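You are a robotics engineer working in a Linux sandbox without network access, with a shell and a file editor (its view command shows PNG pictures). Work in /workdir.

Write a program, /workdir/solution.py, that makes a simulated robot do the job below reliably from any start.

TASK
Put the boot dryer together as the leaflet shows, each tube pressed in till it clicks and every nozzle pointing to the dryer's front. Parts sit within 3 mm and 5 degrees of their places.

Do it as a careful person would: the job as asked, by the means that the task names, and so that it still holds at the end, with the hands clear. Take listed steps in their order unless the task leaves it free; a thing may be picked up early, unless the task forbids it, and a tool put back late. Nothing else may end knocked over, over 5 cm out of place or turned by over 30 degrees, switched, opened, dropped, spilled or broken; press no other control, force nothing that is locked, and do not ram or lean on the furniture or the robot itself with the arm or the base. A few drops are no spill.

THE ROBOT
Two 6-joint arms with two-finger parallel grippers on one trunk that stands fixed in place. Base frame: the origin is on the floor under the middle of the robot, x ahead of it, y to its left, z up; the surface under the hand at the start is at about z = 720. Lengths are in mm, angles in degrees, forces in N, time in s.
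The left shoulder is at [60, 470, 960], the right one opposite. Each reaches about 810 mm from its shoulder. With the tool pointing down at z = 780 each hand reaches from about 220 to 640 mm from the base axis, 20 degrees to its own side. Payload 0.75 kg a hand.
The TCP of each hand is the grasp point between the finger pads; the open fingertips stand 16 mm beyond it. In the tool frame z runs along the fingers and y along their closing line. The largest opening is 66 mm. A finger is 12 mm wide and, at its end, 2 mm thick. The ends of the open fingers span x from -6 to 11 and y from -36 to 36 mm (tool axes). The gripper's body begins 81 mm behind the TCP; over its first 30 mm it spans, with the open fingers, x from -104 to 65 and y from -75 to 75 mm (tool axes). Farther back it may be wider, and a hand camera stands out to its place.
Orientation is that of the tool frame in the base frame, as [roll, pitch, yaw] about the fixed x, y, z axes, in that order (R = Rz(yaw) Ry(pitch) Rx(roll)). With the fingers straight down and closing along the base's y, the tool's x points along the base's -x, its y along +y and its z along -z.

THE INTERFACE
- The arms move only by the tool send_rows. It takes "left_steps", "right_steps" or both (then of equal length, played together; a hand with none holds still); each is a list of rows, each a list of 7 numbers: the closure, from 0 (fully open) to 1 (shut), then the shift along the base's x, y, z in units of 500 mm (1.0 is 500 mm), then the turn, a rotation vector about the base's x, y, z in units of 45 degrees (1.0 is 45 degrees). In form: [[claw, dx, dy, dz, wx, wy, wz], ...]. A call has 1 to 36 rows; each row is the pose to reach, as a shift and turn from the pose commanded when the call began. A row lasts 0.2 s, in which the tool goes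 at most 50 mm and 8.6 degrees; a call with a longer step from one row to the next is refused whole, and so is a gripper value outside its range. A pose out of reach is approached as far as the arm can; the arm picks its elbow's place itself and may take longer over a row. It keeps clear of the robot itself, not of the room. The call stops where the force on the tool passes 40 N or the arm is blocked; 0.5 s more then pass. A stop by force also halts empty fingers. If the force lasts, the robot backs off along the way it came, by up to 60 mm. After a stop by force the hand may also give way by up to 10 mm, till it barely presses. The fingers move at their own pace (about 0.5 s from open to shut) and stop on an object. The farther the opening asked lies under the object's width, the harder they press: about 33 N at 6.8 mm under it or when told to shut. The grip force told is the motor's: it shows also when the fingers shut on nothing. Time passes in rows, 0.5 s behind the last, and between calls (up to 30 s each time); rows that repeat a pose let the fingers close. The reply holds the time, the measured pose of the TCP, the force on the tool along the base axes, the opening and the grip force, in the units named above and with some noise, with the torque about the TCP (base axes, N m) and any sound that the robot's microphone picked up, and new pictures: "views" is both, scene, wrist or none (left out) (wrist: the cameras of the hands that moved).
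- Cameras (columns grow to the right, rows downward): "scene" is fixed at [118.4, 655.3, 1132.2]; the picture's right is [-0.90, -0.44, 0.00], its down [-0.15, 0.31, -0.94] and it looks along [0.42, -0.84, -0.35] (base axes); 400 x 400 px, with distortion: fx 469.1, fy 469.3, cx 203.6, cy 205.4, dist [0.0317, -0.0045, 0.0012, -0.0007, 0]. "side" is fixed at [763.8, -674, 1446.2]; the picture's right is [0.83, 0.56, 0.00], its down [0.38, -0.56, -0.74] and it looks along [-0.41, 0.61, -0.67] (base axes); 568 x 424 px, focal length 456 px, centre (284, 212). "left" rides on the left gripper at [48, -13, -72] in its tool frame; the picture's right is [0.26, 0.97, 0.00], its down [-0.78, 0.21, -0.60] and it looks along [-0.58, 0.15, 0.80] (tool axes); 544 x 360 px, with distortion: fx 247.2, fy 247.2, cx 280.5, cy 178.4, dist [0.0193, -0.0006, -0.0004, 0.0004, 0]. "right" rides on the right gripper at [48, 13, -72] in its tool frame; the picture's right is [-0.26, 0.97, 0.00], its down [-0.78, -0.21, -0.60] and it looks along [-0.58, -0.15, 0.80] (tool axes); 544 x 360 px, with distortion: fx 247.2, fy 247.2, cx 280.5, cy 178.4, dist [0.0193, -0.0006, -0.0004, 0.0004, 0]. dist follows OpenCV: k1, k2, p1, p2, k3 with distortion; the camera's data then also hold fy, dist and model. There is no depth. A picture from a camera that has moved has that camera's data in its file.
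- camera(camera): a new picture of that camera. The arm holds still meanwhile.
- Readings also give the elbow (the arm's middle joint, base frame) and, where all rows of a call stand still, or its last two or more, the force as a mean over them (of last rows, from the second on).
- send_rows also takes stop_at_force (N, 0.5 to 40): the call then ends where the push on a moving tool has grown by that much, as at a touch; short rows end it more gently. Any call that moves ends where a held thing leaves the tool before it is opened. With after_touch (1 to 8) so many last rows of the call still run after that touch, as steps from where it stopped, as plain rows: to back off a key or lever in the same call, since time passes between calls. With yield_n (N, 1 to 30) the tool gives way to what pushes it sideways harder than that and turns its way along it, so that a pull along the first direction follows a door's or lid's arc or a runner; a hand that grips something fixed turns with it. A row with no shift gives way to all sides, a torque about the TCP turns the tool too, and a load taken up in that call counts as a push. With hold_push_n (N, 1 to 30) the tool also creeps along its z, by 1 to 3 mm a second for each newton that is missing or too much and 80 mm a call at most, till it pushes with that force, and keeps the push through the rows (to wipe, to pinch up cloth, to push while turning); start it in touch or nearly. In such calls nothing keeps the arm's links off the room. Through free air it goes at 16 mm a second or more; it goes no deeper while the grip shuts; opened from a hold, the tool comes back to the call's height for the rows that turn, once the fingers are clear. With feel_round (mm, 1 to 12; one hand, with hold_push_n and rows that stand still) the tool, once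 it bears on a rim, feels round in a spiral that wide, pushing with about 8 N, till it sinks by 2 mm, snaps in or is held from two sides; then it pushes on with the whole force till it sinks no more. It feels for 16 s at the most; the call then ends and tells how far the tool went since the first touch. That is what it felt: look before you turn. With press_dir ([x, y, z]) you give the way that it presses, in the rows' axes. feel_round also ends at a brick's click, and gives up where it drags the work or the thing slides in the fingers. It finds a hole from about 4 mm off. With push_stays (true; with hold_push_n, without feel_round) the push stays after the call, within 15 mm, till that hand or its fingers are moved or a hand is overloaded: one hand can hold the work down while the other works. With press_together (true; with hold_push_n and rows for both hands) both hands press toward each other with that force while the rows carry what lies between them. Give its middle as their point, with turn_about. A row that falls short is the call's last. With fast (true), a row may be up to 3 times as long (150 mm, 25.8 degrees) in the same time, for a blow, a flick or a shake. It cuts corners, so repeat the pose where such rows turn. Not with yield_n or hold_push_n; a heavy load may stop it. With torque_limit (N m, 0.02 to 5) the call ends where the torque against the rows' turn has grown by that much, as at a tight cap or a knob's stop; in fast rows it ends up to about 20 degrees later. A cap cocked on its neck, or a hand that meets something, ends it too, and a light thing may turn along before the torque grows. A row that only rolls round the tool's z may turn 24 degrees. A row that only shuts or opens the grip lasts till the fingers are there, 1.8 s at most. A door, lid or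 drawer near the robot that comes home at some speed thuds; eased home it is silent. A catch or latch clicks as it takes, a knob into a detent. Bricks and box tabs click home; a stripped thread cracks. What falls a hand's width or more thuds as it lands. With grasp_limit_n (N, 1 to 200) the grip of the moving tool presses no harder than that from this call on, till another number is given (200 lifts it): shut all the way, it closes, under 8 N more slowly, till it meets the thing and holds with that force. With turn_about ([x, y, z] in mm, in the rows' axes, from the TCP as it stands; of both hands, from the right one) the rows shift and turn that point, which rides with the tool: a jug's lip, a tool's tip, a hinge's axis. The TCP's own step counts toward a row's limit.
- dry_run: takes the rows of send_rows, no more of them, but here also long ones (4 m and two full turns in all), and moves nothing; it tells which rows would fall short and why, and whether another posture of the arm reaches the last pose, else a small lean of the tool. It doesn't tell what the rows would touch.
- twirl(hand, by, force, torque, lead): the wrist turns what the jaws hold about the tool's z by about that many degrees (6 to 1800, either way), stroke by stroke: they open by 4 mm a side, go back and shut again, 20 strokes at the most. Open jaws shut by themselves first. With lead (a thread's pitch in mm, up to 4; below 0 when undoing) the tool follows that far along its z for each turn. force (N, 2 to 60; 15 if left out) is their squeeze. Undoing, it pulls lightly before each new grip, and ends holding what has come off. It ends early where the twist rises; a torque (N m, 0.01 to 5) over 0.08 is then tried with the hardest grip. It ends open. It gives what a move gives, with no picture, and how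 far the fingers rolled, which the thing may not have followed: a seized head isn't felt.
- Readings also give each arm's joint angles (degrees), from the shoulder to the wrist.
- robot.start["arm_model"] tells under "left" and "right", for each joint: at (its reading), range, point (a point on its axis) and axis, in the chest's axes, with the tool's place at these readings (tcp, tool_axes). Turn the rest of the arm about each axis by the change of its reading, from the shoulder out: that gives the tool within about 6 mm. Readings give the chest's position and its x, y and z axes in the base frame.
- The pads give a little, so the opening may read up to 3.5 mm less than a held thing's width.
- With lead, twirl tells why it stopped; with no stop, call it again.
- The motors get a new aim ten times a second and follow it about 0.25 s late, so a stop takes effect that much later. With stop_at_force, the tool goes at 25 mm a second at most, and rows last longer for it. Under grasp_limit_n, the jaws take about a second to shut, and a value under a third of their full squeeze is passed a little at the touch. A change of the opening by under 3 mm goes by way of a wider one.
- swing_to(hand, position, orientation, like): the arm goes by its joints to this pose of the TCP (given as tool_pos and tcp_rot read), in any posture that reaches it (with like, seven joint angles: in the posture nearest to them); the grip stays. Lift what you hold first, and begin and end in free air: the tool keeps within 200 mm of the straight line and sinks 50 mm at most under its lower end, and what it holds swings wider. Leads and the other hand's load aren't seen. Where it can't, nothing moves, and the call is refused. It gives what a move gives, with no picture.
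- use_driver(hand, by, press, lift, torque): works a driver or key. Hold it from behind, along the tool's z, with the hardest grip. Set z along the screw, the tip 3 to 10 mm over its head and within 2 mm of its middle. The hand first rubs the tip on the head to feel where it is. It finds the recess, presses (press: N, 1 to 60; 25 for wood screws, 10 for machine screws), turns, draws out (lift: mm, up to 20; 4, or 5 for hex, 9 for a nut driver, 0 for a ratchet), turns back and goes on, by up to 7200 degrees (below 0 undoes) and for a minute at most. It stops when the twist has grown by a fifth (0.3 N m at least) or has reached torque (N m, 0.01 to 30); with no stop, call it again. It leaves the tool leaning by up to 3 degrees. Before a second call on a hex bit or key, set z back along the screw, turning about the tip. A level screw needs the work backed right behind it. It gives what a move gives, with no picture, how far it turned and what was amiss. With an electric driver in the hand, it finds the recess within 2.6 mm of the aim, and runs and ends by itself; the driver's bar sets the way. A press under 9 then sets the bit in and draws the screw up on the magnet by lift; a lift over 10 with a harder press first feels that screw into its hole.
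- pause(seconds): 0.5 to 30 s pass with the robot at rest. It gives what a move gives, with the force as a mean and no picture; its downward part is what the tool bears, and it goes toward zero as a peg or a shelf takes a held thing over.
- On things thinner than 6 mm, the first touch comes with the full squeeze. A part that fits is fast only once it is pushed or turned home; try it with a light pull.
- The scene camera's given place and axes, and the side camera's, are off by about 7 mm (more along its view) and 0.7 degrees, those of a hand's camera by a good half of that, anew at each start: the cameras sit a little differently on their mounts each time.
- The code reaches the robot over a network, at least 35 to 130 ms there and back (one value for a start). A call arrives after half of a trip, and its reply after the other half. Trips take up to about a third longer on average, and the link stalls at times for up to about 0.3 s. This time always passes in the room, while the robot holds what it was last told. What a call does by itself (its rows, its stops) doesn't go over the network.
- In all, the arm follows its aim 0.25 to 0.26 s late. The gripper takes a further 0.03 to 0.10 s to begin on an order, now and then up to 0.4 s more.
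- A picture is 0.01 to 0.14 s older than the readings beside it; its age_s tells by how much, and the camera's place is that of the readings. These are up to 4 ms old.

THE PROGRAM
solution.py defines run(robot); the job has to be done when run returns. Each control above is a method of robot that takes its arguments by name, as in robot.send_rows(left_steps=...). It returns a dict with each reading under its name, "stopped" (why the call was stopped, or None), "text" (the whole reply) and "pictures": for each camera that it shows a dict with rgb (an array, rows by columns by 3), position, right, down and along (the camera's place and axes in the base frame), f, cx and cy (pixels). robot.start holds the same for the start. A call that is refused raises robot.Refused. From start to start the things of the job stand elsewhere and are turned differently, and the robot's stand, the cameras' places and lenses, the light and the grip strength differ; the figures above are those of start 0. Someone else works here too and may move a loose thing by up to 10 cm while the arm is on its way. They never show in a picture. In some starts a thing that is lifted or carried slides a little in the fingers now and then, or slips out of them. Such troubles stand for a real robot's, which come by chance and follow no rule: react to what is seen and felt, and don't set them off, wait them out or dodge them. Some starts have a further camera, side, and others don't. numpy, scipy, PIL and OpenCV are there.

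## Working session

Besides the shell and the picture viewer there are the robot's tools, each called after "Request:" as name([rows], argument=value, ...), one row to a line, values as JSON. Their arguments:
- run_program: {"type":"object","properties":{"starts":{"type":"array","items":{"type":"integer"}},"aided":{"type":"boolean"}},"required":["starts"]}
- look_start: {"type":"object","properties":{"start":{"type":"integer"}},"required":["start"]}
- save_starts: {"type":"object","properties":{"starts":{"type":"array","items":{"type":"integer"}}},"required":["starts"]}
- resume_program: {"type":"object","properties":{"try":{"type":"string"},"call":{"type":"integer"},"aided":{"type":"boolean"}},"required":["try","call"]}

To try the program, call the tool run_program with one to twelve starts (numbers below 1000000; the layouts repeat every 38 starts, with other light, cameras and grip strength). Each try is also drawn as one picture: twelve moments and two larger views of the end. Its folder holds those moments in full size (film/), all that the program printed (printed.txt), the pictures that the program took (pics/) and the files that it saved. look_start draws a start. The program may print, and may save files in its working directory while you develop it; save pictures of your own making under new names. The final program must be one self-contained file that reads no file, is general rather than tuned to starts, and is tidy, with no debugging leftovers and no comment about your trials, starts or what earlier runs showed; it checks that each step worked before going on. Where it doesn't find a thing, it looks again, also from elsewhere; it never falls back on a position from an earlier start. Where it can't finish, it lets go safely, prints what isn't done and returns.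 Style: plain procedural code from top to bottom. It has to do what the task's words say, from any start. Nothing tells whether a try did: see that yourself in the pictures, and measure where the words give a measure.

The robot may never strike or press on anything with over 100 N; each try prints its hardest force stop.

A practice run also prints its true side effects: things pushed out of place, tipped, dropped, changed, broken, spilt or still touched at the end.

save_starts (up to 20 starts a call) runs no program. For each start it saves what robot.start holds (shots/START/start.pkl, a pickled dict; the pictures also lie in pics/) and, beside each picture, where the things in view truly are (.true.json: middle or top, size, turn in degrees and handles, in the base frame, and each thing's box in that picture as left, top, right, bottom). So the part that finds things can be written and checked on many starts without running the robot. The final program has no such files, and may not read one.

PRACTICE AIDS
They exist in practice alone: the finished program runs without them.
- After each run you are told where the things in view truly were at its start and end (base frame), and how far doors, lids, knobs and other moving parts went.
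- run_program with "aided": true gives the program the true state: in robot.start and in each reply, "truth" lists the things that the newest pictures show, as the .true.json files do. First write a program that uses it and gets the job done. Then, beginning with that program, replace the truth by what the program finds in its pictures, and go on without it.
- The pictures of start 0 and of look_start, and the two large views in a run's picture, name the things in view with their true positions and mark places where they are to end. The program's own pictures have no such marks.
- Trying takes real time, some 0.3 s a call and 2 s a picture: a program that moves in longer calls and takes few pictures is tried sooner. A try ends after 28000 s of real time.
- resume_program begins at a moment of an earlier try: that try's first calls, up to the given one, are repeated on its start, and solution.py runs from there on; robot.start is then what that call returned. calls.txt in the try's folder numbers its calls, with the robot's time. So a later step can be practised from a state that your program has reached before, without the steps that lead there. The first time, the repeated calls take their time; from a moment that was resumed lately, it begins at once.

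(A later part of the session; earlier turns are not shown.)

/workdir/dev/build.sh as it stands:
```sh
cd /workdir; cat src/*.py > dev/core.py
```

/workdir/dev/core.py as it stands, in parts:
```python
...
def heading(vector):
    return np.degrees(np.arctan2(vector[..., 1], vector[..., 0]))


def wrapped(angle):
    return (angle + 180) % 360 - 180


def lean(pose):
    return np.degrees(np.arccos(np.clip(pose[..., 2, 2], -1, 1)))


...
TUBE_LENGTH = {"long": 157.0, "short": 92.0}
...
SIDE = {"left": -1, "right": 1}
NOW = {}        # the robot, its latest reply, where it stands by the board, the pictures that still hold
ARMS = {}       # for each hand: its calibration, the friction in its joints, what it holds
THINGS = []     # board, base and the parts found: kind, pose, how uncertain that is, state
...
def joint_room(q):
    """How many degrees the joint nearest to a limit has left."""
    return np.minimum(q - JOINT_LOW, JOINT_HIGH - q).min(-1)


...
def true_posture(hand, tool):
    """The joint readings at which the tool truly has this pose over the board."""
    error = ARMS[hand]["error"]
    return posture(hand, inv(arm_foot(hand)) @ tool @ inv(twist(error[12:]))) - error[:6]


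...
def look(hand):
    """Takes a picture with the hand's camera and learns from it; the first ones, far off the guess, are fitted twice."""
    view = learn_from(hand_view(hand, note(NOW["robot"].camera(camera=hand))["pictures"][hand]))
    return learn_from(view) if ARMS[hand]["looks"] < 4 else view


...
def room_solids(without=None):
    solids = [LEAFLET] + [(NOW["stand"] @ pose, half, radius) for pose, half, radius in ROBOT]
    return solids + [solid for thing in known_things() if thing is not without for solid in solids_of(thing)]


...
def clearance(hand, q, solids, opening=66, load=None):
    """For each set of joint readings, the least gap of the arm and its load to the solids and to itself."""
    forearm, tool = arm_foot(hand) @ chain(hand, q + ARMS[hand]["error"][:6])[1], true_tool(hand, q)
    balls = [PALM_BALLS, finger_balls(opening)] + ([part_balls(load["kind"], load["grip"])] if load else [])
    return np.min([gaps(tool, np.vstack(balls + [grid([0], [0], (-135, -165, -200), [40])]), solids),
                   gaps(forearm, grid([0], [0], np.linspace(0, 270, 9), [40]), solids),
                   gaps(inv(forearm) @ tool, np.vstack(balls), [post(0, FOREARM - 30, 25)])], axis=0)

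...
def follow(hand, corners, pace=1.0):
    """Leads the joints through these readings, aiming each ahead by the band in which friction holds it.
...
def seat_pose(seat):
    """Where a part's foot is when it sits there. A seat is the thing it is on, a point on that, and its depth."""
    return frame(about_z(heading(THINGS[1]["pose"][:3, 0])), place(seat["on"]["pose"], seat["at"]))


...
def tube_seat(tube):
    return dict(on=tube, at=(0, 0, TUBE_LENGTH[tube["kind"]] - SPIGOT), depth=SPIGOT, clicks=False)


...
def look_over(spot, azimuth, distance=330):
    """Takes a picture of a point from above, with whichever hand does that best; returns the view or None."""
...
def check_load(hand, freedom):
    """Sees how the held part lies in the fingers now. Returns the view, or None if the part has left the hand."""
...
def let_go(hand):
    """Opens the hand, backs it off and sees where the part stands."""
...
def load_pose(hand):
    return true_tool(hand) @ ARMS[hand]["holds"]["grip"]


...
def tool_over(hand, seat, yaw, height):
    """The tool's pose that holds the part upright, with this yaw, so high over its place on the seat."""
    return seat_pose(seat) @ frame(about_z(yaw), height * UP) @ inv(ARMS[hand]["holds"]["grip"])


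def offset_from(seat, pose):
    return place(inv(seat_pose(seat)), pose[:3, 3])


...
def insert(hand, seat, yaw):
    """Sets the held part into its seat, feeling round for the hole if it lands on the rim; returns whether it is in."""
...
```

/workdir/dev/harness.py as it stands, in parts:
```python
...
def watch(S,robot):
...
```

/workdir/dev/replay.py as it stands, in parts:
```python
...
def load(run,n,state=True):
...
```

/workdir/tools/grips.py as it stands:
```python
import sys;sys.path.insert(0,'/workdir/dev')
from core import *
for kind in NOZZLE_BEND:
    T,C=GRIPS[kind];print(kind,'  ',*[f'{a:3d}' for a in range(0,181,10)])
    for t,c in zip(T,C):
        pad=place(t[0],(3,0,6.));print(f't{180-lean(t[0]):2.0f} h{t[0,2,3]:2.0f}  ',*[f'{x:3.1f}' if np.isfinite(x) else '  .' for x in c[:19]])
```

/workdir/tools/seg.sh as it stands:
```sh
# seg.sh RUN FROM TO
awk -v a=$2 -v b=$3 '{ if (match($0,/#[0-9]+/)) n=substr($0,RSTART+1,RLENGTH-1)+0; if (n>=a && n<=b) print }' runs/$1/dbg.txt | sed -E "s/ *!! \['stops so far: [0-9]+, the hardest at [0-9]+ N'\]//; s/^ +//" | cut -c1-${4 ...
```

```bash
cd /workdir; python3 tools/grips.py; head -5 runs/013_start0/calls.txt
```

```text
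orange      0  10  20  30  40  50  60  70  80  90 100 110 120 130 140 150 160 170 180
t 0 h30     .   .   .   .   .   .   .   .   .   .   .   .   .   .   .   .   .   . 0.4
t 0 h34     .   .   .   .   .   .   .   .   .   .   .   .   .   .   .   .   .   . 0.8
t10 h31     .   .   .   .   .   .   .   .   .   .   .   .   .   .   .   .   .   . 0.4
t10 h35     .   .   .   .   .   .   .   .   .   .   .   .   .   .   .   .   .   . 0.8
t20 h31     .   .   .   .   .   .   .   .   .   .   .   .   .   .   .   .   . 1.1 0.4
t20 h35     .   .   .   .   .   .   .   .   .   .   .   .   .   .   .   .   . 1.4 0.8
t30 h31     .   .   .   .   .   .   .   .   .   .   .   .   .   .   .   .   . 0.6 0.4
t30 h35   2.2   .   .   .   .   .   .   .   .   .   .   .   .   .   .   .   . 1.0 0.8
t40 h31     .   .   .   .   .   .   .   .   .   .   .   .   .   .   . 1.3 0.9 0.5 0.4
t40 h34   2.2   .   .   .   .   .   .   .   .   .   .   .   .   .   . 1.5 1.4 0.8 0.8
t50 h31     .   .   .   .   .   .   .   .   .   .   .   .   . 1.3 0.9 0.7 0.4 0.4 0.4
t50 h33   1.8   .   .   .   .   .   .   .   .   .   .   . 1.7 1.2 1.3 1.2 0.8 0.8 0.8
t60 h30   1.1   .   .   .   .   .   .   . 0.7 0.6 0.4 0.4 0.4 0.5 0.4 0.4 0.4 0.4 0.4
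t60 h32   1.0   .   .   .   .   .   . 1.3 0.8 0.8 0.8 0.8 0.8 0.8 0.8 0.8 0.8 0.8 0.8
t70 h29   0.4 0.4 0.4 0.4 0.4 0.4 0.4 0.4 0.4 0.4 0.4 0.4 0.4 0.4 0.4 0.4 0.4 0.4 0.4
t70 h31   0.8 0.8 0.8 0.8 0.8 0.8 0.8 0.8 0.8 0.8 0.8 0.8 0.8 0.8 0.8 0.8 0.8 0.8 0.8
t80 h28   0.5 0.5 0.5 0.5 0.5 0.5 0.5 0.5 0.5 0.5 0.5 0.5 0.5 0.5 0.5 0.5 0.5 0.5 0.5
t80 h29   0.9 0.9 0.9 0.9 0.9 0.9 0.9 0.9 0.9 0.9 0.9 0.9 0.9 0.9 0.9 0.9 0.9 0.9 0.9
t90 h28   0.5 0.5 0.5 0.5 0.5 0.5 0.5 0.5 0.5 0.5 0.5 0.5 0.5 0.5 0.5 0.5 0.5 0.5 0.5
t90 h28   0.9 0.9 0.9 0.9 0.9 0.9 0.9 0.9 0.9 0.9 0.9 0.9 0.9 0.9 0.9 0.9 0.9 0.9 0.9
t 0 h34     .   .   .   .   .   .   .   .   .   .   .   .   .   .   .   .   .   . 0.5
t 0 h38     .   .   .   .   .   .   .   .   .   .   .   .   .   .   .   .   .   . 0.9
t10 h34     .   .   .   .   .   .   .   .   .   .   .   .   .   .   .   .   .   . 0.5
t10 h38     .   .   .   .   .   .   .   .   .   .   .   .   .   .   .   .   .   . 0.9
t20 h35     .   .   .   .   .   .   .   .   .   .   .   .   .   .   .   .   . 1.3 0.5
t20 h38     .   .   .   .   .   .   .   .   .   .   .   .   .   .   .   .   . 1.6 0.9
t30 h35     .   .   .   .   .   .   .   .   .   .   .   .   .   .   .   .   . 0.9 0.5
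t30 h38   1.8   .   .   .   .   .   .   .   .   .   .   .   .   .   .   .   . 1.4 0.9
t40 h35     .   .   .   .   .   .   .   .   .   .   .   .   .   .   .   . 1.1 0.8 0.5
t40 h38   1.8   .   .   .   .   .   .   .   .   .   .   .   .   .   .   . 1.7 1.4 0.9
t50 h34   1.7   .   .   .   .   .   .   .   .   .   .   .   .   . 1.1 1.3 1.0 0.5 0.5
t50 h37   1.5   .   .   .   .   .   .   .   .   .   .   .   .   . 1.7 1.7 1.1 0.9 0.9
t60 h34   1.0   .   .   .   .   .   .   .   .   . 1.1 1.0 0.6 1.0 1.1 0.5 0.5 0.5 0.5
t60 h36   0.9   .   .   .   .   .   .   .   . 1.4 1.1 1.3 0.9 0.9 1.0 0.9 0.9 0.9 0.9
t70 h33   0.6 0.6 0.6 0.6 0.6 0.6 0.6 0.6 0.6 0.6 0.6 0.6 0.6 0.6 0.6 0.6 0.6 0.6 0.6
t70 h34   1.0 1.0 1.0 1.1 1.0 1.0 1.0 1.0 1.0 1.0 1.0 1.0 1.0 1.0 1.0 1.0 1.0 1.0 1.0
t80 h32   0.7 0.7 0.7 0.7 0.7 0.7 0.7 0.7 0.7 0.7 0.7 0.7 0.7 0.7 0.7 0.7 0.7 0.7 0.7
t80 h33   1.1 1.1 1.1 1.1 1.1 1.1 1.1 1.1 1.1 1.1 1.1 1.1 1.1 1.1 1.1 1.1 1.1 1.1 1.1
t90 h31   0.7 0.7 0.7 0.7 0.7 0.7 0.7 0.7 0.7 0.7 0.7 0.7 0.7 0.7 0.7 0.7 0.7 0.7 0.7
t90 h31   1.1 1.1 1.1 1.1 1.1 1.1 1.1 1.1 1.1 1.1 1.1 1.1 1.1 1.1 1.1 1.1 1.1 1.1 1.1
teal      0  10  20  30  40  50  60  70  80  90 100 110 120 130 140 150 160 170 180
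t 0 h30   3.9   .   .   .   .   .   .   .   .   .   .   .   .   .   .   .   .   . 0.6
t 0 h34   4.0   .   .   .   .   .   .   .   .   .   .   .   .   .   .   .   .   . 0.8
t10 h31   2.8   .   .   .   .   .   .   .   .   .   .   .   .   .   .   .   .   . 0.4
t10 h35   2.9   .   .   .   .   .   .   .   .   .   .   .   .   .   .   .   .   . 0.8
t20 h31   1.2   .   .   .   .   .   .   .   .   .   .   .   .   .   .   .   .   . 0.4
t20 h35   1.8   .   .   .   .   .   .   .   .   .   .   .   .   .   .   .   .   . 0.8
t30 h31   0.4   .   .   .   .   .   .   .   .   .   .   .   .   .   .   .   . 1.0 0.4
t30 h35   0.8   .   .   .   .   .   .   .   .   .   .   .   .   .   .   .   . 1.3 0.8
t40 h31   0.4   .   .   .   .   .   .   .   .   .   .   .   .   .   .   . 1.2 0.5 0.4
t40 h34   0.8   .   .   .   .   .   .   .   .   .   .   .   .   .   .   . 1.8 1.0 0.8
t50 h31   0.4   .   .   .   .   .   .   .   .   .   .   .   .   . 1.2 1.2 0.7 0.4 0.4
t50 h33   0.8   .   .   .   .   .   .   .   .   .   .   .   .   . 1.7 1.1 1.1 0.8 0.8
t60 h30   0.4   .   .   .   .   .   .   .   .   . 1.2 0.9 0.4 0.5 0.4 0.6 0.4 0.4 0.4
t60 h32   0.8   .   .   .   .   .   .   .   .   . 1.2 1.1 0.8 0.8 0.8 0.8 0.8 0.8 0.8
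t70 h29   0.4 0.4 0.9 0.4 1.1 0.7 1.0 0.4 0.4 0.4 0.4 0.4 0.4 0.4 0.4 0.4 0.4 0.4 0.4
t70 h31   0.8 1.0 0.8 0.9 0.8 0.8 0.9 0.8 0.8 0.8 0.8 0.8 0.8 0.8 0.8 0.8 0.8 0.8 0.8
t80 h28   0.5 0.5 0.5 0.5 0.5 0.5 0.5 0.5 0.5 0.5 0.5 0.5 0.5 0.5 0.5 0.5 0.5 0.5 0.5
t80 h29   0.9 0.9 0.9 0.9 0.9 0.9 0.9 0.9 0.9 0.9 0.9 0.9 0.9 0.9 0.9 0.9 0.9 0.9 0.9
t90 h28   0.5 0.5 0.5 0.5 0.5 0.5 0.5 0.5 0.5 0.5 0.5 0.5 0.5 0.5 0.5 0.5 0.5 0.5 0.5
t90 h28   0.9 0.9 0.9 0.9 0.9 0.9 0.9 0.9 0.9 0.9 0.9 0.9 0.9 0.9 0.9 0.9 0.9 0.9 0.9
t 0 h34   3.7   .   .   .   .   .   .   .   .   .   .   .   .   .   .   .   .   . 0.5
t 0 h38   4.3   .   .   .   .   .   .   .   .   .   .   .   .   .   .   .   .   . 0.9
t10 h34   2.6   .   .   .   .   .   .   .   .   .   .   .   .   .   .   .   .   . 0.5
t10 h38   3.6   .   .   .   .   .   .   .   .   .   .   .   .   .   .   .   .   . 0.9
t20 h35   1.7   .   .   .   .   .   .   .   .   .   .   .   .   .   .   .   .   . 0.5
t20 h38   2.2   .   .   .   .   .   .   .   .   .   .   .   .   .   .   .   .   . 0.9
t30 h35   0.5   .   .   .   .   .   .   .   .   .   .   .   .   .   .   .   . 1.4 0.5
t30 h38   0.9   .   .   .   .   .   .   .   .   .   .   .   .   .   .   .   . 1.7 0.9
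t40 h35   0.5   .   .   .   .   .   .   .   .   .   .   .   .   .   .   . 1.4 1.1 0.5
t40 h38   0.9   .   .   .   .   .   .   .   .   .   .   .   .   .   .   .   . 1.4 0.9
t50 h34   0.5   .   .   .   .   .   .   .   .   .   .   .   .   .   .   . 0.9 0.8 0.5
t50 h37   0.9   .   .   .   .   .   .   .   .   .   .   .   .   .   .   . 0.9 0.9 0.9
t60 h34   0.5   .   .   .   .   .   .   .   .   .   .   .   . 1.0 1.0 0.8 0.5 0.5 0.5
t60 h36   0.9   .   .   .   .   .   .   .   .   .   . 1.7 1.5 1.3 0.9 0.9 0.9 0.9 0.9
t70 h33   0.6   .   .   .   .   .   .   . 0.9 0.6 0.6 0.6 0.6 0.6 0.6 0.6 0.6 0.6 0.6
t70 h34   1.0   .   . 2.0 2.0   .   . 1.7 1.0 1.0 1.0 1.0 1.0 1.0 1.0 1.0 1.0 1.0 1.0
t80 h32   0.7 0.7 0.7 0.7 0.7 0.7 0.7 0.7 0.7 0.7 0.7 0.7 0.7 0.7 0.7 0.7 0.7 0.7 0.7
t80 h33   1.1 1.1 1.1 1.1 1.1 1.1 1.1 1.1 1.1 1.1 1.1 1.1 1.1 1.1 1.1 1.1 1.1 1.1 1.1
t90 h31   0.7 0.7 0.7 0.7 0.7 0.7 0.7 0.7 0.7 0.7 0.7 0.7 0.7 0.7 0.7 0.7 0.7 0.7 0.7
t90 h31   1.1 1.1 1.1 1.1 1.1 1.1 1.1 1.1 1.1 1.1 1.1 1.1 1.1 1.1 1.1 1.1 1.1 1.1 1.1
1 12.9 s send_rows
2 16.8 s send_rows
3 17.8 s send_rows
4 17.8 s camera
5 23.5 s send_rows
```

```bash
cd /workdir; sh tools/seg.sh 013_start0 95 175 210 | grep -v " mv " | cut -c1-220 | head -90
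```

```text
#97 look r  [-0.2 0.4 -0.2 -0.0 -0.1 0.1] bo:0.76/133 ba:0.80/203(-0,-1,-0 y-0.0) sh:0.71/39 te:0.88/66(0,-1,0 y1.3) lo:0.84/49 or:0.80/53
#99 look r  [-1.2 0.8 0.7 -0.0 0.1 0.0] bo:0.78/267 ba:0.75/18 or:0.71/184(0,-1,0 y1.5) te:0.82/81(1,-1,0 y1.4) or:0.82/38 te:0.75/68(-0,0,-0 y-2.4)
#101 look r  [-0.3 0.2 0.4 0.0 0.0 -0.0] bo:0.71/280 or:0.74/230(-0,-1,0 y1.4) te:0.77/68(1,-1,0 y1.6) or:0.76/58 te:0.55/30
#103 look r  [-0.2 -0.5 0.2 0.2 0.1 0.0] bo:0.73/234 or:0.63/248(-0,-2,-0 y1.2 t1/0) te:0.69/37 or:0.74/34
#105 look r  [-0.2 -0.3 0.3 0.0 -0.0 0.0] bo:0.77/241 or*:0.77/168(-0,-1,-0 y-3.2 t5/7) or:0.75/40
#107 look r  [0.0 0.3 0.4 0.0 -0.1 0.0] bo:0.82/191 ba:0.53/20 or*:0.79/215(0,-2,-1 y-3.1 t6/7) te:0.73/44 or:0.68/49
> set_down plan(2.7 right orange@[-59.0 -320.3 2.2] h34 t60 rel60) cpu 114
< choose_seat right plan(2.7 right orange@[-59.0 -320.3 2.2] h34 t60 rel60) = [seat[42.1 74.0 197.8] 0]  
< choose_seat right plan(2.7 right orange@[-59.0 -320.3 2.2] h34 t60 rel60) = [seat[42.1 74.0 197.8] 0]  
#109 look r  [0.0 0.0 0.0 0.0 0.0 0.0] or*:0.29/211(-3,-5,1 y-5.5 t18/15)
#111 look r  [-0.1 0.0 -0.2 -0.0 0.0 0.0] lo:0.95/33 or*:0.76/200(-2,-3,-1 y-2.4 t1/3)
#113 look r  [-0.1 0.0 -0.2 0.0 0.0 -0.0] lo:0.84/122(0,-1,-1) or*:0.78/200(-1,-3,0 y-2.0 t1/3)
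#116 look r  [-0.2 0.1 -0.2 0.0 -0.0 0.0] lo:0.77/133(0,-1,-1) or*:0.77/206(-1,-3,0 y-2.1 t0/2)
< hover right seat[42.1 74.0 197.8] 0 = True [-0.6 1.4 28.6] 
< lower right seat[42.4 73.9 198.1] 0 = None [-1.0 -1.1 10.2] 
#126 look r  [0.0 -0.1 -0.3 0.0 -0.0 -0.0] lo:0.69/96(0,-1,-1) or*:0.74/184(-1,-3,-0 y-1.4 t1/3)
#128 look r  [0.9 -0.7 -0.1 -0.0 -0.0 -0.0] lo:0.64/39 or*:0.70/187(-0,-3,-1 y-1.2)
< insert right seat[42.4 73.9 198.1] 0 = True [-2.3 -2.3 0.2] 
> let_go right cpu 121
#131 look r  [0.3 -0.3 -0.0 -0.0 -0.0 -0.0] lo:0.76/34 or:0.82/139(0,-3,-1 y-2.4)
< sits_right orange@[40.5 72.3 198.4] seat[41.8 74.3 198.2] 2.50 = True  (array([-1.3, -2.1, 0.2]), np.float64(0.6), np.float64(0.1))
< fill seat[42.1 74.0 197.8] orange = orange@[40.5 72.3 198.4]  
> fill seat[42.2 -75.7 197.9] orange cpu 121
> grasp plan(4.0 right orange@[54.8 -215.8 2.4] h38 t20 rel0) cpu 123
#133 look r UNSURE [0.0 0.0 0.0 0.0 0.0 0.0] lo:0.37/87(3,-2,-1)
#135 look r  [0.3 0.9 0.5 0.1 -0.1 -0.0] bo:0.79/148 or:0.80/286(-0,-1,0 y0.1) te:0.58/247(0,0,-0 y-3.2)
#138 look r  [0.2 0.8 0.4 0.0 -0.0 -0.0] bo:0.81/164 or:0.73/380(0,-1,0 y0.1) te:0.70/141(0,0,-0 y-2.7)
#140 look r  [0.1 0.5 0.4 0.1 0.1 0.1] bo:0.78/238 or:0.63/464(-0,-1,0 y-0.1)
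#142 look r  [0.0 0.8 0.4 -0.1 0.1 -0.0] bo:0.83/215 or*:0.72/299(0,-0,-1 y1.1 t2/0)
#144 look r  [-0.1 0.4 0.5 -0.1 -0.0 0.0] bo:0.89/160 or*:0.65/328(0,-1,-1 y-0.3 t1/0) te:0.67/84(0,0,-0 y-2.5)
#144 look r  [-0.1 0.3 0.5 -0.0 -0.0 0.0] bo:0.89/160 or*:0.66/326(-0,-1,-1 y-0.6) te:0.68/85(0,0,-0 y-2.5)
> set_down plan(4.0 right orange@[54.9 -215.4 2.4] h38 t20 rel0) cpu 129
< choose_seat right plan(4.0 right orange@[54.9 -215.4 2.4] h38 t20 rel0) = [seat[42.2 -75.7 197.9] 0]  
< choose_seat right plan(4.0 right orange@[54.9 -215.4 2.4] h38 t20 rel0) = [seat[42.2 -75.7 197.9] 0]  
#146 look r  [0.7 -0.3 -0.2 0.2 0.2 -0.3] bo:0.71/151 ba:0.57/31 lo:0.88/18 lo:0.61/104(2,-1,-2) or*:0.63/325(1,-1,-1 y-0.1 t2/1) te:0.74/81(0,0,-0 y-2.4)
#148 look r  [0.3 0.1 -0.0 0.1 0.2 -0.2] bo:0.87/123 lo:0.73/98(2,-1,-2) or*:0.61/328(1,-1,-1 y0.6 t0/1) te:0.71/97(0,-0,-0 y-2.4)
#148 look r  [0.1 0.1 -0.1 0.1 0.2 -0.1] bo:0.88/123 lo:0.74/98(2,-1,-2) or*:0.62/327(1,-1,-1 y0.5 t0/1) te:0.72/97(0,-0,-0 y-2.3)
#150 look r  [0.0 -0.1 -0.2 0.0 0.2 -0.1] bo:0.77/121 lo:0.68/101(1,-1,-2) or*:0.63/326(1,-2,-1 y-0.2 t1/1) te:0.73/98(0,-0,-0 y-2.3)
#150 look r  [-0.0 -0.1 -0.2 0.0 0.2 -0.1] bo:0.77/122 lo:0.69/100(1,-1,-2) or*:0.62/326(1,-2,-1 y-0.4 t1/1) te:0.73/98(0,-0,-0 y-2.3)
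#153 look r  [-0.2 -0.1 -0.1 0.0 0.1 -0.1] bo:0.81/129 ba:0.45/17 lo:0.75/102(1,-1,-2) or*:0.63/325(1,-1,-0 y-0.2 t0/1) te:0.72/98(0,-0,-0 y-2.2)
#153 look r  [-0.2 -0.1 -0.1 0.0 0.1 -0.1] bo:0.81/129 ba:0.51/17 lo:0.75/102(1,-1,-2) or*:0.64/327(1,-1,-0 y-0.3 t0/1) te:0.72/97(0,-0,-0 y-2.2)
< hover right seat[42.2 -75.7 197.9] 0 = True [0.4 -0.4 29.5] 
< lower right seat[40.0 -75.2 197.4] 0 = None [-0.1 -0.4 1.1] 
#168 look r  [-0.4 0.3 -0.3 -0.0 0.1 -0.2] bo:0.80/144 ba:0.82/30 lo:0.87/80(1,-1,-2) or*:0.70/310(1,-1,-0 y-0.7) te:0.74/88(0,-0,-0 y-2.2)
< insert right seat[40.0 -75.2 197.4] 0 = True [-0.9 -0.5 1.1] 
> let_go right cpu 140
#171 look r  [0.1 0.0 -0.3 0.1 -0.0 -0.1] bo:0.86/145 ba:0.90/26 lo:0.83/19 or:0.79/36 lo:0.84/42 or:0.77/300(0,-1,-1 y-0.3) te:0.72/98(0,-0,-0 y-2.1)
< sits_right orange@[38.7 -75.6 198.2] seat[40.1 -75.4 197.5] 2.50 = True  (array([-1.4, -0.2, 0.7]), np.float64(-0.3), np.float64(0.6))
< fill seat[42.2 -75.7 197.9] orange = orange@[38.7 -75.6 198.2]  
> fill seat[-41.4 -45.2 57.8] short cpu 141
> grasp plan(1.1 left short@[-60.8 317.8 0.2] h42 t50 rel40) cpu 145
#174 look l  [0.4 -0.1 0.1 0.1 0.0 0.0] bo:0.88/44 sh:0.90/89(-0,-1,0)
```

```bash
cd /workdir; sh dev/build.sh; cat > dev/t_turn.py <<'EOF'
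import sys,pickle,glob
import core as S,harness as H,numpy as np
from core import *
def restore(robot,run,n):
    d=pickle.load(open(f'/workdir/runs/{run}/st_{n:03d}.pkl','rb'))
    THINGS[:]=d['THINGS'];ARMS.update(d['ARMS'])
    spy=H.watch(S,robot);spy.n=n;spy.board=d['board']
    NOW.update(stand=d['stand'],reply={**d['reply'],**robot.start},clicks=0,robot=spy)
    return spy
def turn_to(hand,seat,yaw,bias):
    for _ in range(12):
        now=heading((inv(seat_pose(seat))@load_pose(hand))[:3,0]);left=wrapped(yaw-now)
        H.say('TURN now',now,'off',offset_from(seat,load_pose(hand)),'lean',lean(load_pose(hand)),'on',seat['on']['pose'][:3,3],lean(seat['on']['pose']),'base',THINGS[1]['pose'][:3,3],heading(THINGS[1]['pose'][:3,0]))
        if abs(left)<1: break
        step=np.clip(left,-25,25)
        path=true_posture(hand,np.array([tool_over(hand,seat,now+a,-bias) for a in np.linspace(0,step,int(abs(step)/3)+2)[1:]]))
        H.say('room',joint_room(path).min(),'clear',clearance(hand,path,room_solids(),37).min())
        if joint_room(path).min()<0 or clearance(hand,path,room_solids(),37).min()<4: break
        follow(hand,path,0.5)
        S.check_load(hand,1)
def main(robot,run,n,goals,bias):
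    restore(robot,run,n)
    hand=[h for h in SIDE if ARMS[h]['holds']][0]
    S.look(hand);S.check_load(hand,2)
    p=load_pose(hand)[:3,3]
    tube=min([t for t in THINGS if t['kind'] in TUBE_LENGTH],key=lambda t:norm(t['pose'][:2,3]-p[:2]))
    seat=tube_seat(tube)
    for g in goals: turn_to(hand,seat,g,bias)
    S.let_go(hand)
    for az in(-40,40): S.look_over(np.array([0,0,170.0]),az,280)
EOF
cat > solution.py <<'EOF'
import sys;sys.path.insert(0,'/workdir/dev')
import t_turn
def run(robot): t_turn.main(robot,'013_start0',168,[-50,40,0],2)
EOF
```

```text
(no output)
```

Request:
resume_program(try="013_start0", call=168, aided=true)

```text
start 0: the program ran to its end; ended at 378 s after 19 calls; force stops 0; side effects: none; picture: runs/014_start0/film.png
truly, at the start (base frame, mm): orange nozzle middle [511.0, -304.0, 781.0], turned -55.0 degrees; orange nozzle middle [402.0, -414.0, 781.0], turned -30.0 degrees; teal nozzle middle [520.0, -394.0, 774.0], turned -140.0 degrees; teal nozzle middle [403.0, -292.0, 774.0], turned -115.0 degrees; long dryer tube middle [525.0, 240.0, 809.0], turned -90.0 degrees; long dryer tube middle [378.0, 135.0, 809.0], turned -122.0 degrees; short dryer tube middle [525.0, 135.0, 777.0], turned -90.0 degrees; short dryer tube middle [410.0, 240.0, 777.0], turned -90.0 degrees; boot dryer base middle [470.0, -80.0, 769.0], turned -90.0 degrees; boot dryer work board middle [440.0, -80.0, 735.0], turned -90.0 degrees
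truly, at the end (base frame, mm): orange nozzle middle [511.0, -304.0, 781.0], turned -55.0 degrees; orange nozzle middle [496.0, -5.0, 978.0], turned -88.0 degrees; teal nozzle middle [520.0, -394.0, 774.0], turned -140.0 degrees; teal nozzle middle [403.0, -291.0, 774.0], turned -115.0 degrees; long dryer tube middle [512.0, -5.0, 869.0], turned -19.0 degrees; long dryer tube middle [512.0, -155.0, 869.0], turned -95.0 degrees; short dryer tube middle [525.0, 135.0, 777.0], turned -90.0 degrees; short dryer tube middle [410.0, 240.0, 777.0], turned -90.0 degrees; boot dryer base middle [470.0, -79.0, 769.0], turned -90.0 degrees; boot dryer work board middle [440.0, -80.0, 735.0], turned -90.0 degrees; leaflet middle [731.0, -104.0, 853.0], turned -93.0 degrees
```

```bash
cd /workdir; cat runs/014_start0/dbg.txt | cut -c1-230; cat runs/014_start0/printed.txt; sed -n 160,175p runs/013_start0/calls.txt
```

```text
   #169 look r  [-1.7 0.1 -0.9 0.0 -0.2 0.1] bo:0.61/107 ba:0.97/23 lo:0.73/86(-1,-1,-1) or*:0.17/686(-5,-136,-6 y-1.7 t5/0) te:0.38/23
 !! FAILED check_load right 2
TURN now 0.31 off [1.6 14.7 -3.0] lean 5.28 on [41.4 -75.4 57.8] 0.38 base [-0.5 -0.5 -0.3] -0.03
room 30.44 clear 9.13
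    #170 mv r 329.5 12 [508.4 -151.8 962.9] F [-5.8 -3.6 12.3] w 0.1 q [ 41  36  56 -16  82  70]  
 !! FAILED check_load right 1
TURN now -24.05 off [-2.6 10.6 -3.2] lean 1.59 on [41.4 -75.4 57.8] 0.38 base [-0.5 -0.5 -0.3] -0.03
room 19.08 clear 9.13
    #171 mv r 332.4 11 [510.7 -167.0 951.0] F [-13.2 -10.9 -0.4] w 0.1 q [ 40  47  40 -18  99  91]  
 !! FAILED check_load right 1
TURN now -49.67 off [-1.7 -7.7 -17.0] lean 2.51 on [41.4 -75.4 57.8] 0.38 base [-0.5 -0.5 -0.3] -0.03
TURN now -49.67 off [-1.7 -7.7 -17.0] lean 2.51 on [41.4 -75.4 57.8] 0.38 base [-0.5 -0.5 -0.3] -0.03
room 20.94 clear 9.13
    #172 mv r 335.3 11 [511.7 -162.8 958.1] F [16.8 14.4 2.7] w 0.1 q [ 40  38  55 -17  84  70]  
 !! FAILED check_load right 1
TURN now -25.64 off [0.1 -1.7 -8.4] lean 1.05 on [41.4 -75.4 57.8] 0.38 base [-0.5 -0.5 -0.3] -0.03
room 30.97 clear 9.13
    #173 mv r 337.9 10 [511.3 -163.1 963.9] F [14.5 12.0 1.9] w 0.1 q [ 38  31  65 -11  72  44]  
 !! FAILED check_load right 1
TURN now -0.4 off [-0.1 -0.8 -1.4] lean 1.07 on [41.4 -75.4 57.8] 0.38 base [-0.5 -0.5 -0.3] -0.03
room 36.6 clear 9.1
    #174 mv r 340.6 10 [511.0 -162.1 963.6] F [14.4 10.9 1.4] w 0.1 q [35 28 70 -2 66 14]  
 !! FAILED check_load right 1
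TURN now 24.42 off [-0.3 0.1 -1.3] lean 0.92 on [41.4 -75.4 57.8] 0.38 base [-0.5 -0.5 -0.3] -0.03
room 39.06 clear 9.09
    #175 mv r 342.6 7 [509.9 -161.5 963.0] F [-3.0 -1.9 -2.5] w 0.1 q [33 28 70  4 66 -5]  
 !! FAILED check_load right 1
TURN now 40.11 off [-1.3 0.0 -2.2] lean 0.55 on [41.4 -75.4 57.8] 0.38 base [-0.5 -0.5 -0.3] -0.03
TURN now 40.11 off [-1.3 0.0 -2.2] lean 0.55 on [41.4 -75.4 57.8] 0.38 base [-0.5 -0.5 -0.3] -0.03
room 38.26 clear 9.09
    #176 mv r 345.3 10 [509.6 -162.2 960.5] F [-13.0 -8.1 -4.2] w 0.1 q [37 29 69 -8 68 26]  
 !! FAILED check_load right 1
TURN now 15.66 off [-1.5 -0.6 -4.5] lean 0.82 on [41.4 -75.4 57.8] 0.38 base [-0.5 -0.5 -0.3] -0.03
room 36.2 clear 9.11
    #177 mv r 347.4 7 [511.4 -161.2 963.2] F [-12.0 -11.4 -3.1] w 0.1 q [ 39  31  65 -12  72  44]  
 !! FAILED check_load right 1
TURN now -0.15 off [0.3 0.8 -2.1] lean 0.09 on [41.4 -75.4 57.8] 0.38 base [-0.5 -0.5 -0.3] -0.03
> let_go right cpu 3
    #178 mv r 349.0 3 [511.9 -161.2 963.4] F [-3.8 -3.1 1.1] w 65.8 q [ 39  31  65 -12  72  44]  
    #179 mv r 351.0 7 [490.9 -160.0 1021.4] F [0.8 -0.1 -5.9] w 65.8 q [ 40  27  60 -12  81  44]  
> look_over [0.0 0.0 170.0] -40 280 cpu 3
    #180 mv r 358.3 20 [279.2 -469.7 1141.0] F [5.2 0.4 4.6] w 65.8 q [ -2 -35 107   2  92  -1]  
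    #181 mv l 363.8 24 [366.4 7.9 1030.7] F [-6.9 11.3 -4.5] w 65.6 q [ 60  21  71 -12  61  27]  
    #182 mv l 364.7 2 [365.3 8.2 1045.1] F [5.9 -12.3 1.5] w 65.6 q [ 60  20  71 -12  61  27]  
   #183 look l  [0.2 0.4 0.4 -0.1 -0.0 0.1] bo:0.75/201 ba:0.73/256(-0,-2,-0 y-0.1) lo:0.85/85(-0,-1,-1) or:0.64/171(-1,-1,-1 y1.0) te:0.67/78(0,-1,1 y1.0) lo:0.69/105(-1,-0,-1) sh:0.78/54 te:0.47/65(0,0,0 y-2.2)
> look_over [0.0 0.0 170.0] 40 280 cpu 6
    #184 mv l 372.6 25 [279.6 471.3 1137.3] F [6.1 -1.3 4.6] w 65.6 q [  0 -35 108   0  91   0]  
    #185 mv r 376.6 17 [399.2 -149.7 1061.9] F [-9.1 -8.6 -5.1] w 65.8 q [44 14 71  0 84  5]  
    #186 mv r 377.6 2 [400.7 -147.7 1073.4] F [-1.1 -0.8 -4.8] w 65.8 q [44 14 70  0 84  6]  
   #187 look r  [-0.2 -0.0 -0.3 -0.1 0.1 -0.0] bo:0.78/88 ba:0.78/299(-0,-1,-0 y-0.2) lo:0.78/68(-0,-1,-1) sh:0.66/38 or:0.71/107(-1,-1,-1 y0.8) lo:0.80/103(-1,-0,-1)
160 325.5 s send_rows
161 326.5 s send_rows
162 327.5 s send_rows
163 328.5 s send_rows
164 329.5 s send_rows
165 330.5 s send_rows
166 331.5 s send_rows
167 332.2 s send_rows
168 332.3 s camera
169 334.8 s send_rows
170 336.9 s send_rows
171 336.9 s camera
172 349.0 s send_rows
173 353.4 s send_rows
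174 353.6 s camera
175 355.6 s send_rows
```

View /workdir/runs/014_start0/film.png

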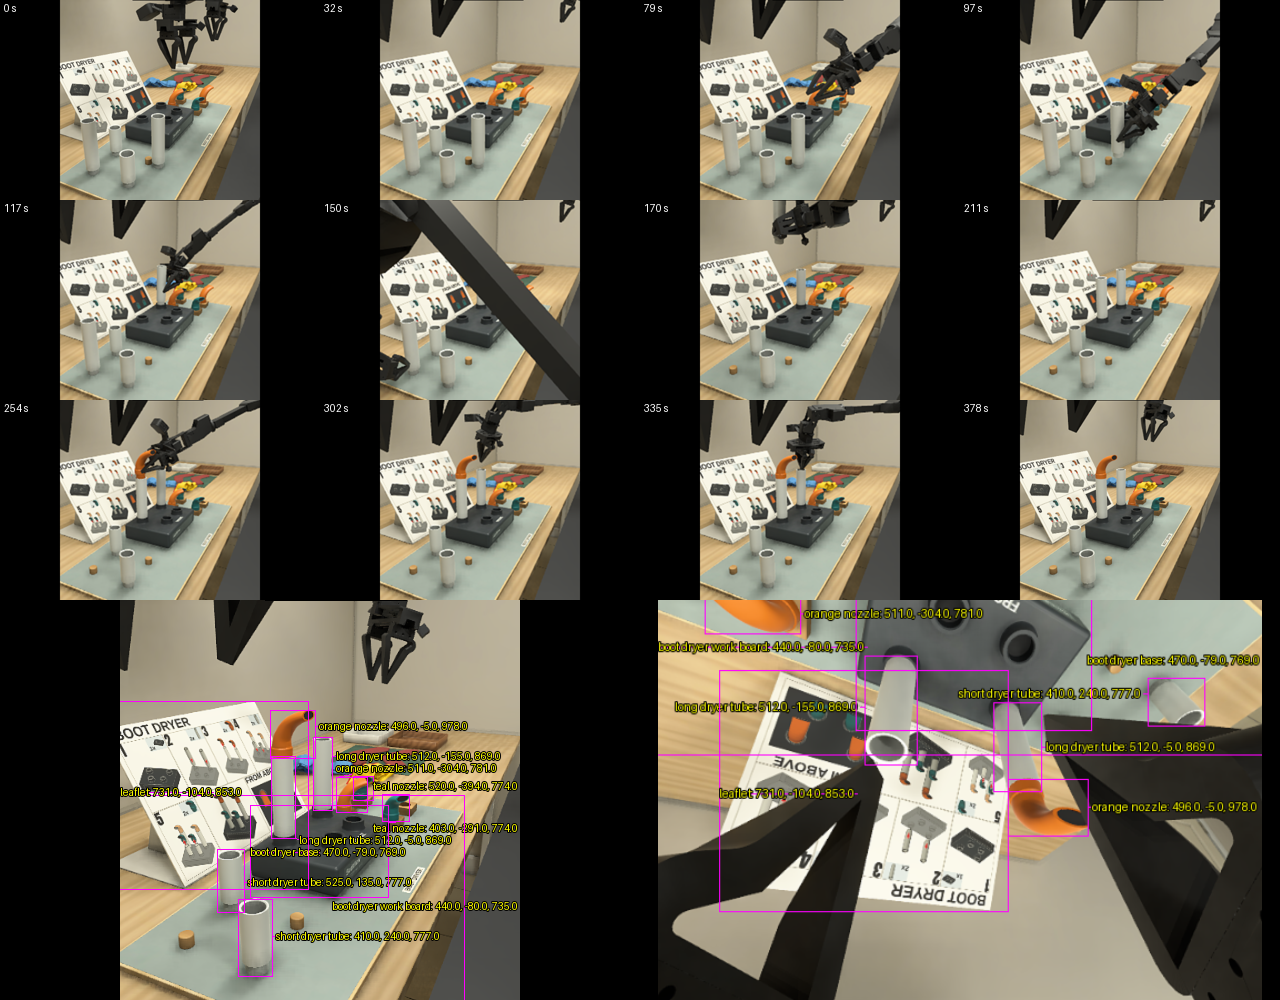

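```bash
cd /workdir; ls runs/014_start0 runs/014_start0/pics | head -40; wc -l runs/014_start0/calls.txt; sed -n 125,175p runs/014_start0/calls.txt | tr '\n' ';'; echo; sed -n 125,175p runs/013_start0/calls.txt | tr '\n' ';'; sh tools/seg.sh 013_start0 131 146 200 | grep " mv "
```

```text
runs/014_start0:
calls.txt
dbg.txt
film
film.png
ov_169.jpg
ov_183.jpg
ov_187.jpg
pics
printed.txt
solution.py
st_169.pkl
st_183.pkl
st_187.pkl

runs/014_start0/pics:
195_right.json
195_right.png
196_right.json
196_right.png
212_left.json
212_left.png
217_right.json
217_right.png
187 runs/014_start0/calls.txt
125 256.4 s send_rows;126 256.5 s camera;127 270.6 s send_rows;128 270.6 s camera;129 272.6 s send_rows;130 274.6 s send_rows;131 274.7 s camera;132 281.0 s send_rows;133 281.1 s camera;134 283.4 s send_rows;135 283.5 s camera;136 285.3 s send_rows;137 286.2 s send_rows;138 286.3 s camera;139 288.1 s send_rows;140 288.1 s camera;141 290.3 s send_rows;142 290.4 s camera;143 292.2 s send_rows;144 292.3 s camera;145 299.8 s send_rows;146 299.8 s camera;147 301.9 s send_rows;148 302.0 s camera;149 305.2 s send_rows;150 305.3 s camera;151 308.2 s send_rows;152 309.2 s send_rows;153 309.3 s camera;154 312.2 s send_rows;155 313.2 s send_rows;156 314.2 s send_rows;157 315.2 s send_rows;158 316.2 s send_rows;159 317.1 s send_rows;160 318.1 s send_rows;161 319.1 s send_rows;162 320.1 s send_rows;163 321.1 s send_rows;164 322.1 s send_rows;165 323.1 s send_rows;166 324.1 s send_rows;167 324.8 s send_rows;168 324.9 s camera;169 325.0 s camera;170 329.5 s send_rows;171 332.4 s send_rows;172 335.3 s send_rows;173 337.9 s send_rows;174 340.6 s send_rows;175 342.6 s send_rows;
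125 257.4 s send_rows;126 257.4 s camera;127 276.2 s send_rows;128 276.2 s camera;129 278.2 s send_rows;130 280.2 s send_rows;131 280.3 s camera;132 286.6 s send_rows;133 286.7 s camera;134 289.0 s send_rows;135 289.1 s camera;136 290.9 s send_rows;137 291.8 s send_rows;138 291.9 s camera;139 293.7 s send_rows;140 293.8 s camera;141 295.9 s send_rows;142 296.0 s camera;143 299.5 s send_rows;144 299.6 s camera;145 307.1 s send_rows;146 307.1 s camera;147 309.2 s send_rows;148 309.3 s camera;149 312.5 s send_rows;150 312.6 s camera;151 315.5 s send_rows;152 316.5 s send_rows;153 316.6 s camera;154 319.6 s send_rows;155 320.6 s send_rows;156 321.6 s send_rows;157 322.6 s send_rows;158 323.6 s send_rows;159 324.5 s send_rows;160 325.5 s send_rows;161 326.5 s send_rows;162 327.5 s send_rows;163 328.5 s send_rows;164 329.5 s send_rows;165 330.5 s send_rows;166 331.5 s send_rows;167 332.2 s send_rows;168 332.3 s camera;169 334.8 s send_rows;170 336.9 s send_rows;171 336.9 s camera;172 349.0 s send_rows;173 353.4 s send_rows;174 353.6 s camera;175 355.6 s send_rows;#132 mv r 286.6 13 [521.9 -305.1 1007.3] F [9.3 3.1 -1.0] w 66.0 q [ 17   5 102  11  38 -24]  
#134 mv r 289.0 7 [502.8 -310.8 831.1] F [2.4 1.0 4.4] w 66.0 q [ 17  25 103  12  37 -24]  
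#136 mv r 290.9 4 [513.4 -303.1 799.0] F [-8.0 -4.1 2.5] w 66.0 q [ 18  31 100  12  35 -24]  
#137 mv r 291.8 2 [517.3 -302.2 801.6] F [-10.3 -3.7 0.9] w 66.0 q [ 18  31  99  12  35 -24]  
#139 mv r 293.7 4 [523.9 -298.4 769.8] F [-8.5 -3.5 3.2] w 66.0 q [ 18  36  98  12  32 -24]  
#141 mv r 295.9 3 [525.6 -297.7 769.6] F [-8.9 -3.7 1.7] w 35.6 q [ 18  36  97  11  32 -23]  
#143 mv r 299.5 9 [526.6 -297.3 807.6] F [0.2 0.9 -7.3] w 35.6 q [ 18  32  96  10  37 -22]  
#145 mv r 307.1 13 [446.4 -214.5 1072.0] F [0.3 0.1 -7.8] w 35.6 q [ 39  12  73 -13  83  42]  
```

```bash
cd /workdir; for r in runs/013_start*; do echo "$r: first feel: $(grep -m1 feel_round $r/dbg.txt | awk '{print $1}')  nozzle-in: $(grep -B1 -E '< insert .*19[0-9]\.[0-9]\] .* = True' $r/dbg.txt | grep -oE '#[0-9]+' | tr '\n' ' ')"; done; grep -E "grasp plan" runs/013_start4/dbg.txt runs/013_start36/dbg.txt runs/013_start16/dbg.txt
```

```text
runs/013_start0: first feel: #127  nozzle-in: #128 #168 
runs/013_start1: first feel:   nozzle-in: #127 #208 
runs/013_start14: first feel: #179  nozzle-in: #139 #180 #221 #258 #297 
runs/013_start16: first feel: #127  nozzle-in: #128 #165 #208 
runs/013_start17: first feel: #123  nozzle-in: #124 #165 #205 
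runs/013_start18: first feel:   nozzle-in: #132 #172 
runs/013_start23: first feel: #364  nozzle-in: #129 #208 
runs/013_start29: first feel: #118  nozzle-in: #119 #204 
runs/013_start36: first feel: #598  nozzle-in: #126 #167 #214 
runs/013_start4: first feel: #243  nozzle-in: #165 #244 #281 
runs/013_start7: first feel: #418  nozzle-in: #335 #419 #456 
runs/013_start9: first feel: #124  nozzle-in: #125 #161 #202 #345 
runs/013_start4/dbg.txt:> grasp plan(1.3 left long@[53.6 320.2 -0.1] h42 t60 rel-90) cpu 32
runs/013_start4/dbg.txt:> grasp plan(1.6 left long@[-60.3 215.2 -0.1] h56 t50 rel20) cpu 49
runs/013_start4/dbg.txt:> grasp plan(3.2 right orange@[-59.9 -319.4 3.2] h32 t60 rel30) cpu 65
runs/013_start4/dbg.txt:> grasp plan(3.7 right orange@[-58.7 -319.6 1.8] h30 t60 rel30) cpu 81
runs/013_start4/dbg.txt:> grasp plan(4.0 right orange@[-59.1 -319.6 2.1] h34 t70 rel30) cpu 96
runs/013_start4/dbg.txt:> grasp plan(10.2 right orange@[54.9 -214.3 2.7] h38 t20 rel0) cpu 114
runs/013_start4/dbg.txt:> grasp plan(1.3 right orange@[-58.6 -319.9 2.2] h36 t60 rel0) cpu 140
runs/013_start4/dbg.txt:> grasp plan(0.4 right orange@[43.7 -76.5 198.8] h29 t70 rel0) cpu 153
runs/013_start4/dbg.txt:> grasp plan(0.8 left short@[-60.8 320.6 -0.0] h42 t50 rel-100) cpu 164
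runs/013_start4/dbg.txt:> grasp plan(0.8 left short@[53.7 215.4 -0.1] h42 t50 rel-60) cpu 185
runs/013_start4/dbg.txt:> grasp plan(1.9 right teal@[-59.5 -215.3 3.0] h34 t60 rel0) cpu 201
runs/013_start4/dbg.txt:> grasp plan(1.5 right teal@[55.4 -319.8 2.9] h38 t40 rel0) cpu 218
runs/013_start36/dbg.txt:> grasp plan(1.8 right long@[-79.2 196.9 0.7] h99 t20 rel20) cpu 72
runs/013_start36/dbg.txt:> grasp plan(1.0 left long@[52.7 319.8 0.9] h42 t60 rel-110) cpu 84
runs/013_start36/dbg.txt:> grasp plan(6.2 right orange@[-59.1 -318.9 3.2] h38 t30 rel0) cpu 102
runs/013_start36/dbg.txt:> grasp plan(0.4 left orange@[41.1 74.6 198.8] h30 t60 rel-100) cpu 135
runs/013_start36/dbg.txt:> grasp plan(4.1 right orange@[55.4 -215.0 2.1] h30 t0 rel-170) cpu 154
runs/013_start36/dbg.txt:> grasp plan(1.0 left short@[-61.2 320.3 0.5] h42 t50 rel-140) cpu 178
runs/013_start36/dbg.txt:> grasp plan(0.9 left short@[54.8 214.1 0.4] h42 t50 rel0) cpu 198
runs/013_start36/dbg.txt:> grasp plan(1.9 right teal@[55.0 -320.7 2.8] h35 t40 rel0) cpu 220
runs/013_start36/dbg.txt:> grasp plan(0.4 left teal@[-40.5 45.1 134.8] h29 t70 rel-30) cpu 246
runs/013_start36/dbg.txt:> grasp plan(7.6 right teal@[-59.8 -214.8 2.6] h35 t20 rel180) cpu 263
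runs/013_start36/dbg.txt:> grasp plan(0.9 right teal@[56.2 -319.3 2.8] h35 t40 rel0) cpu 280
runs/013_start36/dbg.txt:> grasp plan(1.6 right teal@[55.8 -319.9 2.9] h31 t40 rel0) cpu 290
runs/013_start36/dbg.txt:> grasp plan(1.5 right teal@[55.7 -320.0 2.8] h35 t40 rel0) cpu 302
runs/013_start36/dbg.txt:> grasp plan(1.5 right teal@[-40.2 -45.1 134.5] h35 t40 rel0) cpu 321
runs/013_start36/dbg.txt:> grasp plan(1.6 right teal@[-40.4 -44.8 134.7] h35 t40 rel0) cpu 350
runs/013_start36/dbg.txt:> grasp plan(1.6 right teal@[-40.4 -45.0 134.6] h35 t40 rel0) cpu 371
runs/013_start16/dbg.txt:> grasp plan(1.5 right long@[-61.7 214.7 0.2] h42 t60 rel20) cpu 39
runs/013_start16/dbg.txt:> grasp plan(1.1 left long@[52.9 319.1 0.3] h42 t60 rel-90) cpu 53
runs/013_start16/dbg.txt:> grasp plan(2.8 right orange@[-59.8 -319.3 3.1] h38 t40 rel0) cpu 78
runs/013_start16/dbg.txt:> grasp plan(0.4 right orange@[40.5 75.3 199.7] h29 t70 rel0) cpu 94
runs/013_start16/dbg.txt:> grasp plan(3.9 right orange@[55.1 -215.5 2.2] h38 t20 rel0) cpu 105
runs/013_start16/dbg.txt:> grasp plan(3.9 left short@[-60.6 320.3 -0.2] h82 t80 rel-110) cpu 127
runs/013_start16/dbg.txt:> grasp plan(0.9 left short@[54.1 215.1 0.4] h42 t50 rel0) cpu 148
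runs/013_start16/dbg.txt:> grasp plan(1.4 right teal@[54.7 -320.5 3.1] h38 t40 rel0) cpu 164
runs/013_start16/dbg.txt:> grasp plan(2.2 right teal@[-59.6 -216.1 3.0] h35 t40 rel0) cpu 182
runs/013_start16/dbg.txt:> grasp plan(0.9 right teal@[-41.1 -44.1 134.8] h35 t40 rel0) cpu 200
runs/013_start16/dbg.txt:> grasp plan(0.9 right teal@[-41.3 -43.8 135.0] h29 t70 rel80) cpu 220
```

```bash
cd /workdir; grep -E "grasp plan.*orange|choose_seat.*orange" runs/013_start1/dbg.txt runs/013_start36/dbg.txt runs/013_start18/dbg.txt | cut -c1-200 | uniq | head -20; cat > solution.py <<'EOF'
import sys;sys.path.insert(0,'/workdir/dev')
import t_turn
def run(robot): t_turn.main(robot,'013_start18',132,[-50,40,0],2)
EOF
```

```text
runs/013_start1/dbg.txt:> grasp plan(4.7 right orange@[-59.9 -320.1 2.6] h32 t60 rel50) cpu 143
runs/013_start1/dbg.txt: < choose_seat right plan(4.7 right orange@[-59.7 -319.2 2.6] h32 t60 rel50) = [seat[41.5 73.8 198.2] 0]  
runs/013_start1/dbg.txt:> grasp plan(10.0 right orange@[54.3 -214.9 2.8] h38 t20 rel0) cpu 164
runs/013_start1/dbg.txt: < choose_seat right plan(10.0 right orange@[54.6 -215.1 2.5] h38 t20 rel0) = [seat[-60.0 -320.0 2.5] 100]  
runs/013_start1/dbg.txt:> grasp plan(1.3 right orange@[-58.5 -320.1 2.7] h36 t60 rel0) cpu 182
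runs/013_start1/dbg.txt: < choose_seat right plan(1.3 right orange@[-58.9 -319.6 2.5] h36 t60 rel0) = [seat[41.6 -75.9 197.9] 0]  
runs/013_start36/dbg.txt:> grasp plan(6.2 right orange@[-59.1 -318.9 3.2] h38 t30 rel0) cpu 102
runs/013_start36/dbg.txt: < choose_seat right plan(6.2 right orange@[-60.3 -319.4 1.7] h38 t30 rel0) = [seat[41.4 74.9 198.8] 0]  
runs/013_start36/dbg.txt:> grasp plan(0.4 left orange@[41.1 74.6 198.8] h30 t60 rel-100) cpu 135
runs/013_start36/dbg.txt: < choose_seat left plan(0.4 left orange@[41.3 74.7 198.9] h30 t60 rel-100) = [seat[41.6 74.7 198.8] 0]  
runs/013_start36/dbg.txt:> grasp plan(4.1 right orange@[55.4 -215.0 2.1] h30 t0 rel-170) cpu 154
runs/013_start36/dbg.txt: < choose_seat right plan(4.1 right orange@[55.1 -215.0 2.4] h30 t0 rel-170) = [seat[41.8 -75.3 198.4] 0]  
runs/013_start18/dbg.txt:> grasp plan(6.6 right orange@[-59.7 -319.0 2.8] h30 t60 rel50) cpu 67
runs/013_start18/dbg.txt: < choose_seat right plan(6.6 right orange@[-59.3 -318.6 2.7] h30 t60 rel50) = [seat[41.9 -75.4 197.9] 330]  
runs/013_start18/dbg.txt: < choose_seat right plan(6.6 right orange@[-59.3 -318.6 2.7] h30 t60 rel50) = [seat[41.9 -75.6 198.0] 320]  
runs/013_start18/dbg.txt:> grasp plan(0.4 left orange@[42.2 -75.3 197.9] h29 t70 rel30) cpu 87
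runs/013_start18/dbg.txt: < choose_seat left plan(0.4 left orange@[42.4 -75.4 198.2] h29 t70 rel30) = [seat[41.9 74.7 198.1] 0]  
runs/013_start18/dbg.txt:> grasp plan(10.5 right orange@[54.5 -214.5 2.7] h38 t20 rel0) cpu 100
runs/013_start18/dbg.txt: < choose_seat right plan(10.5 right orange@[54.9 -215.1 2.6] h38 t20 rel0) = [seat[-60.0 -320.0 2.5] 90]  
```

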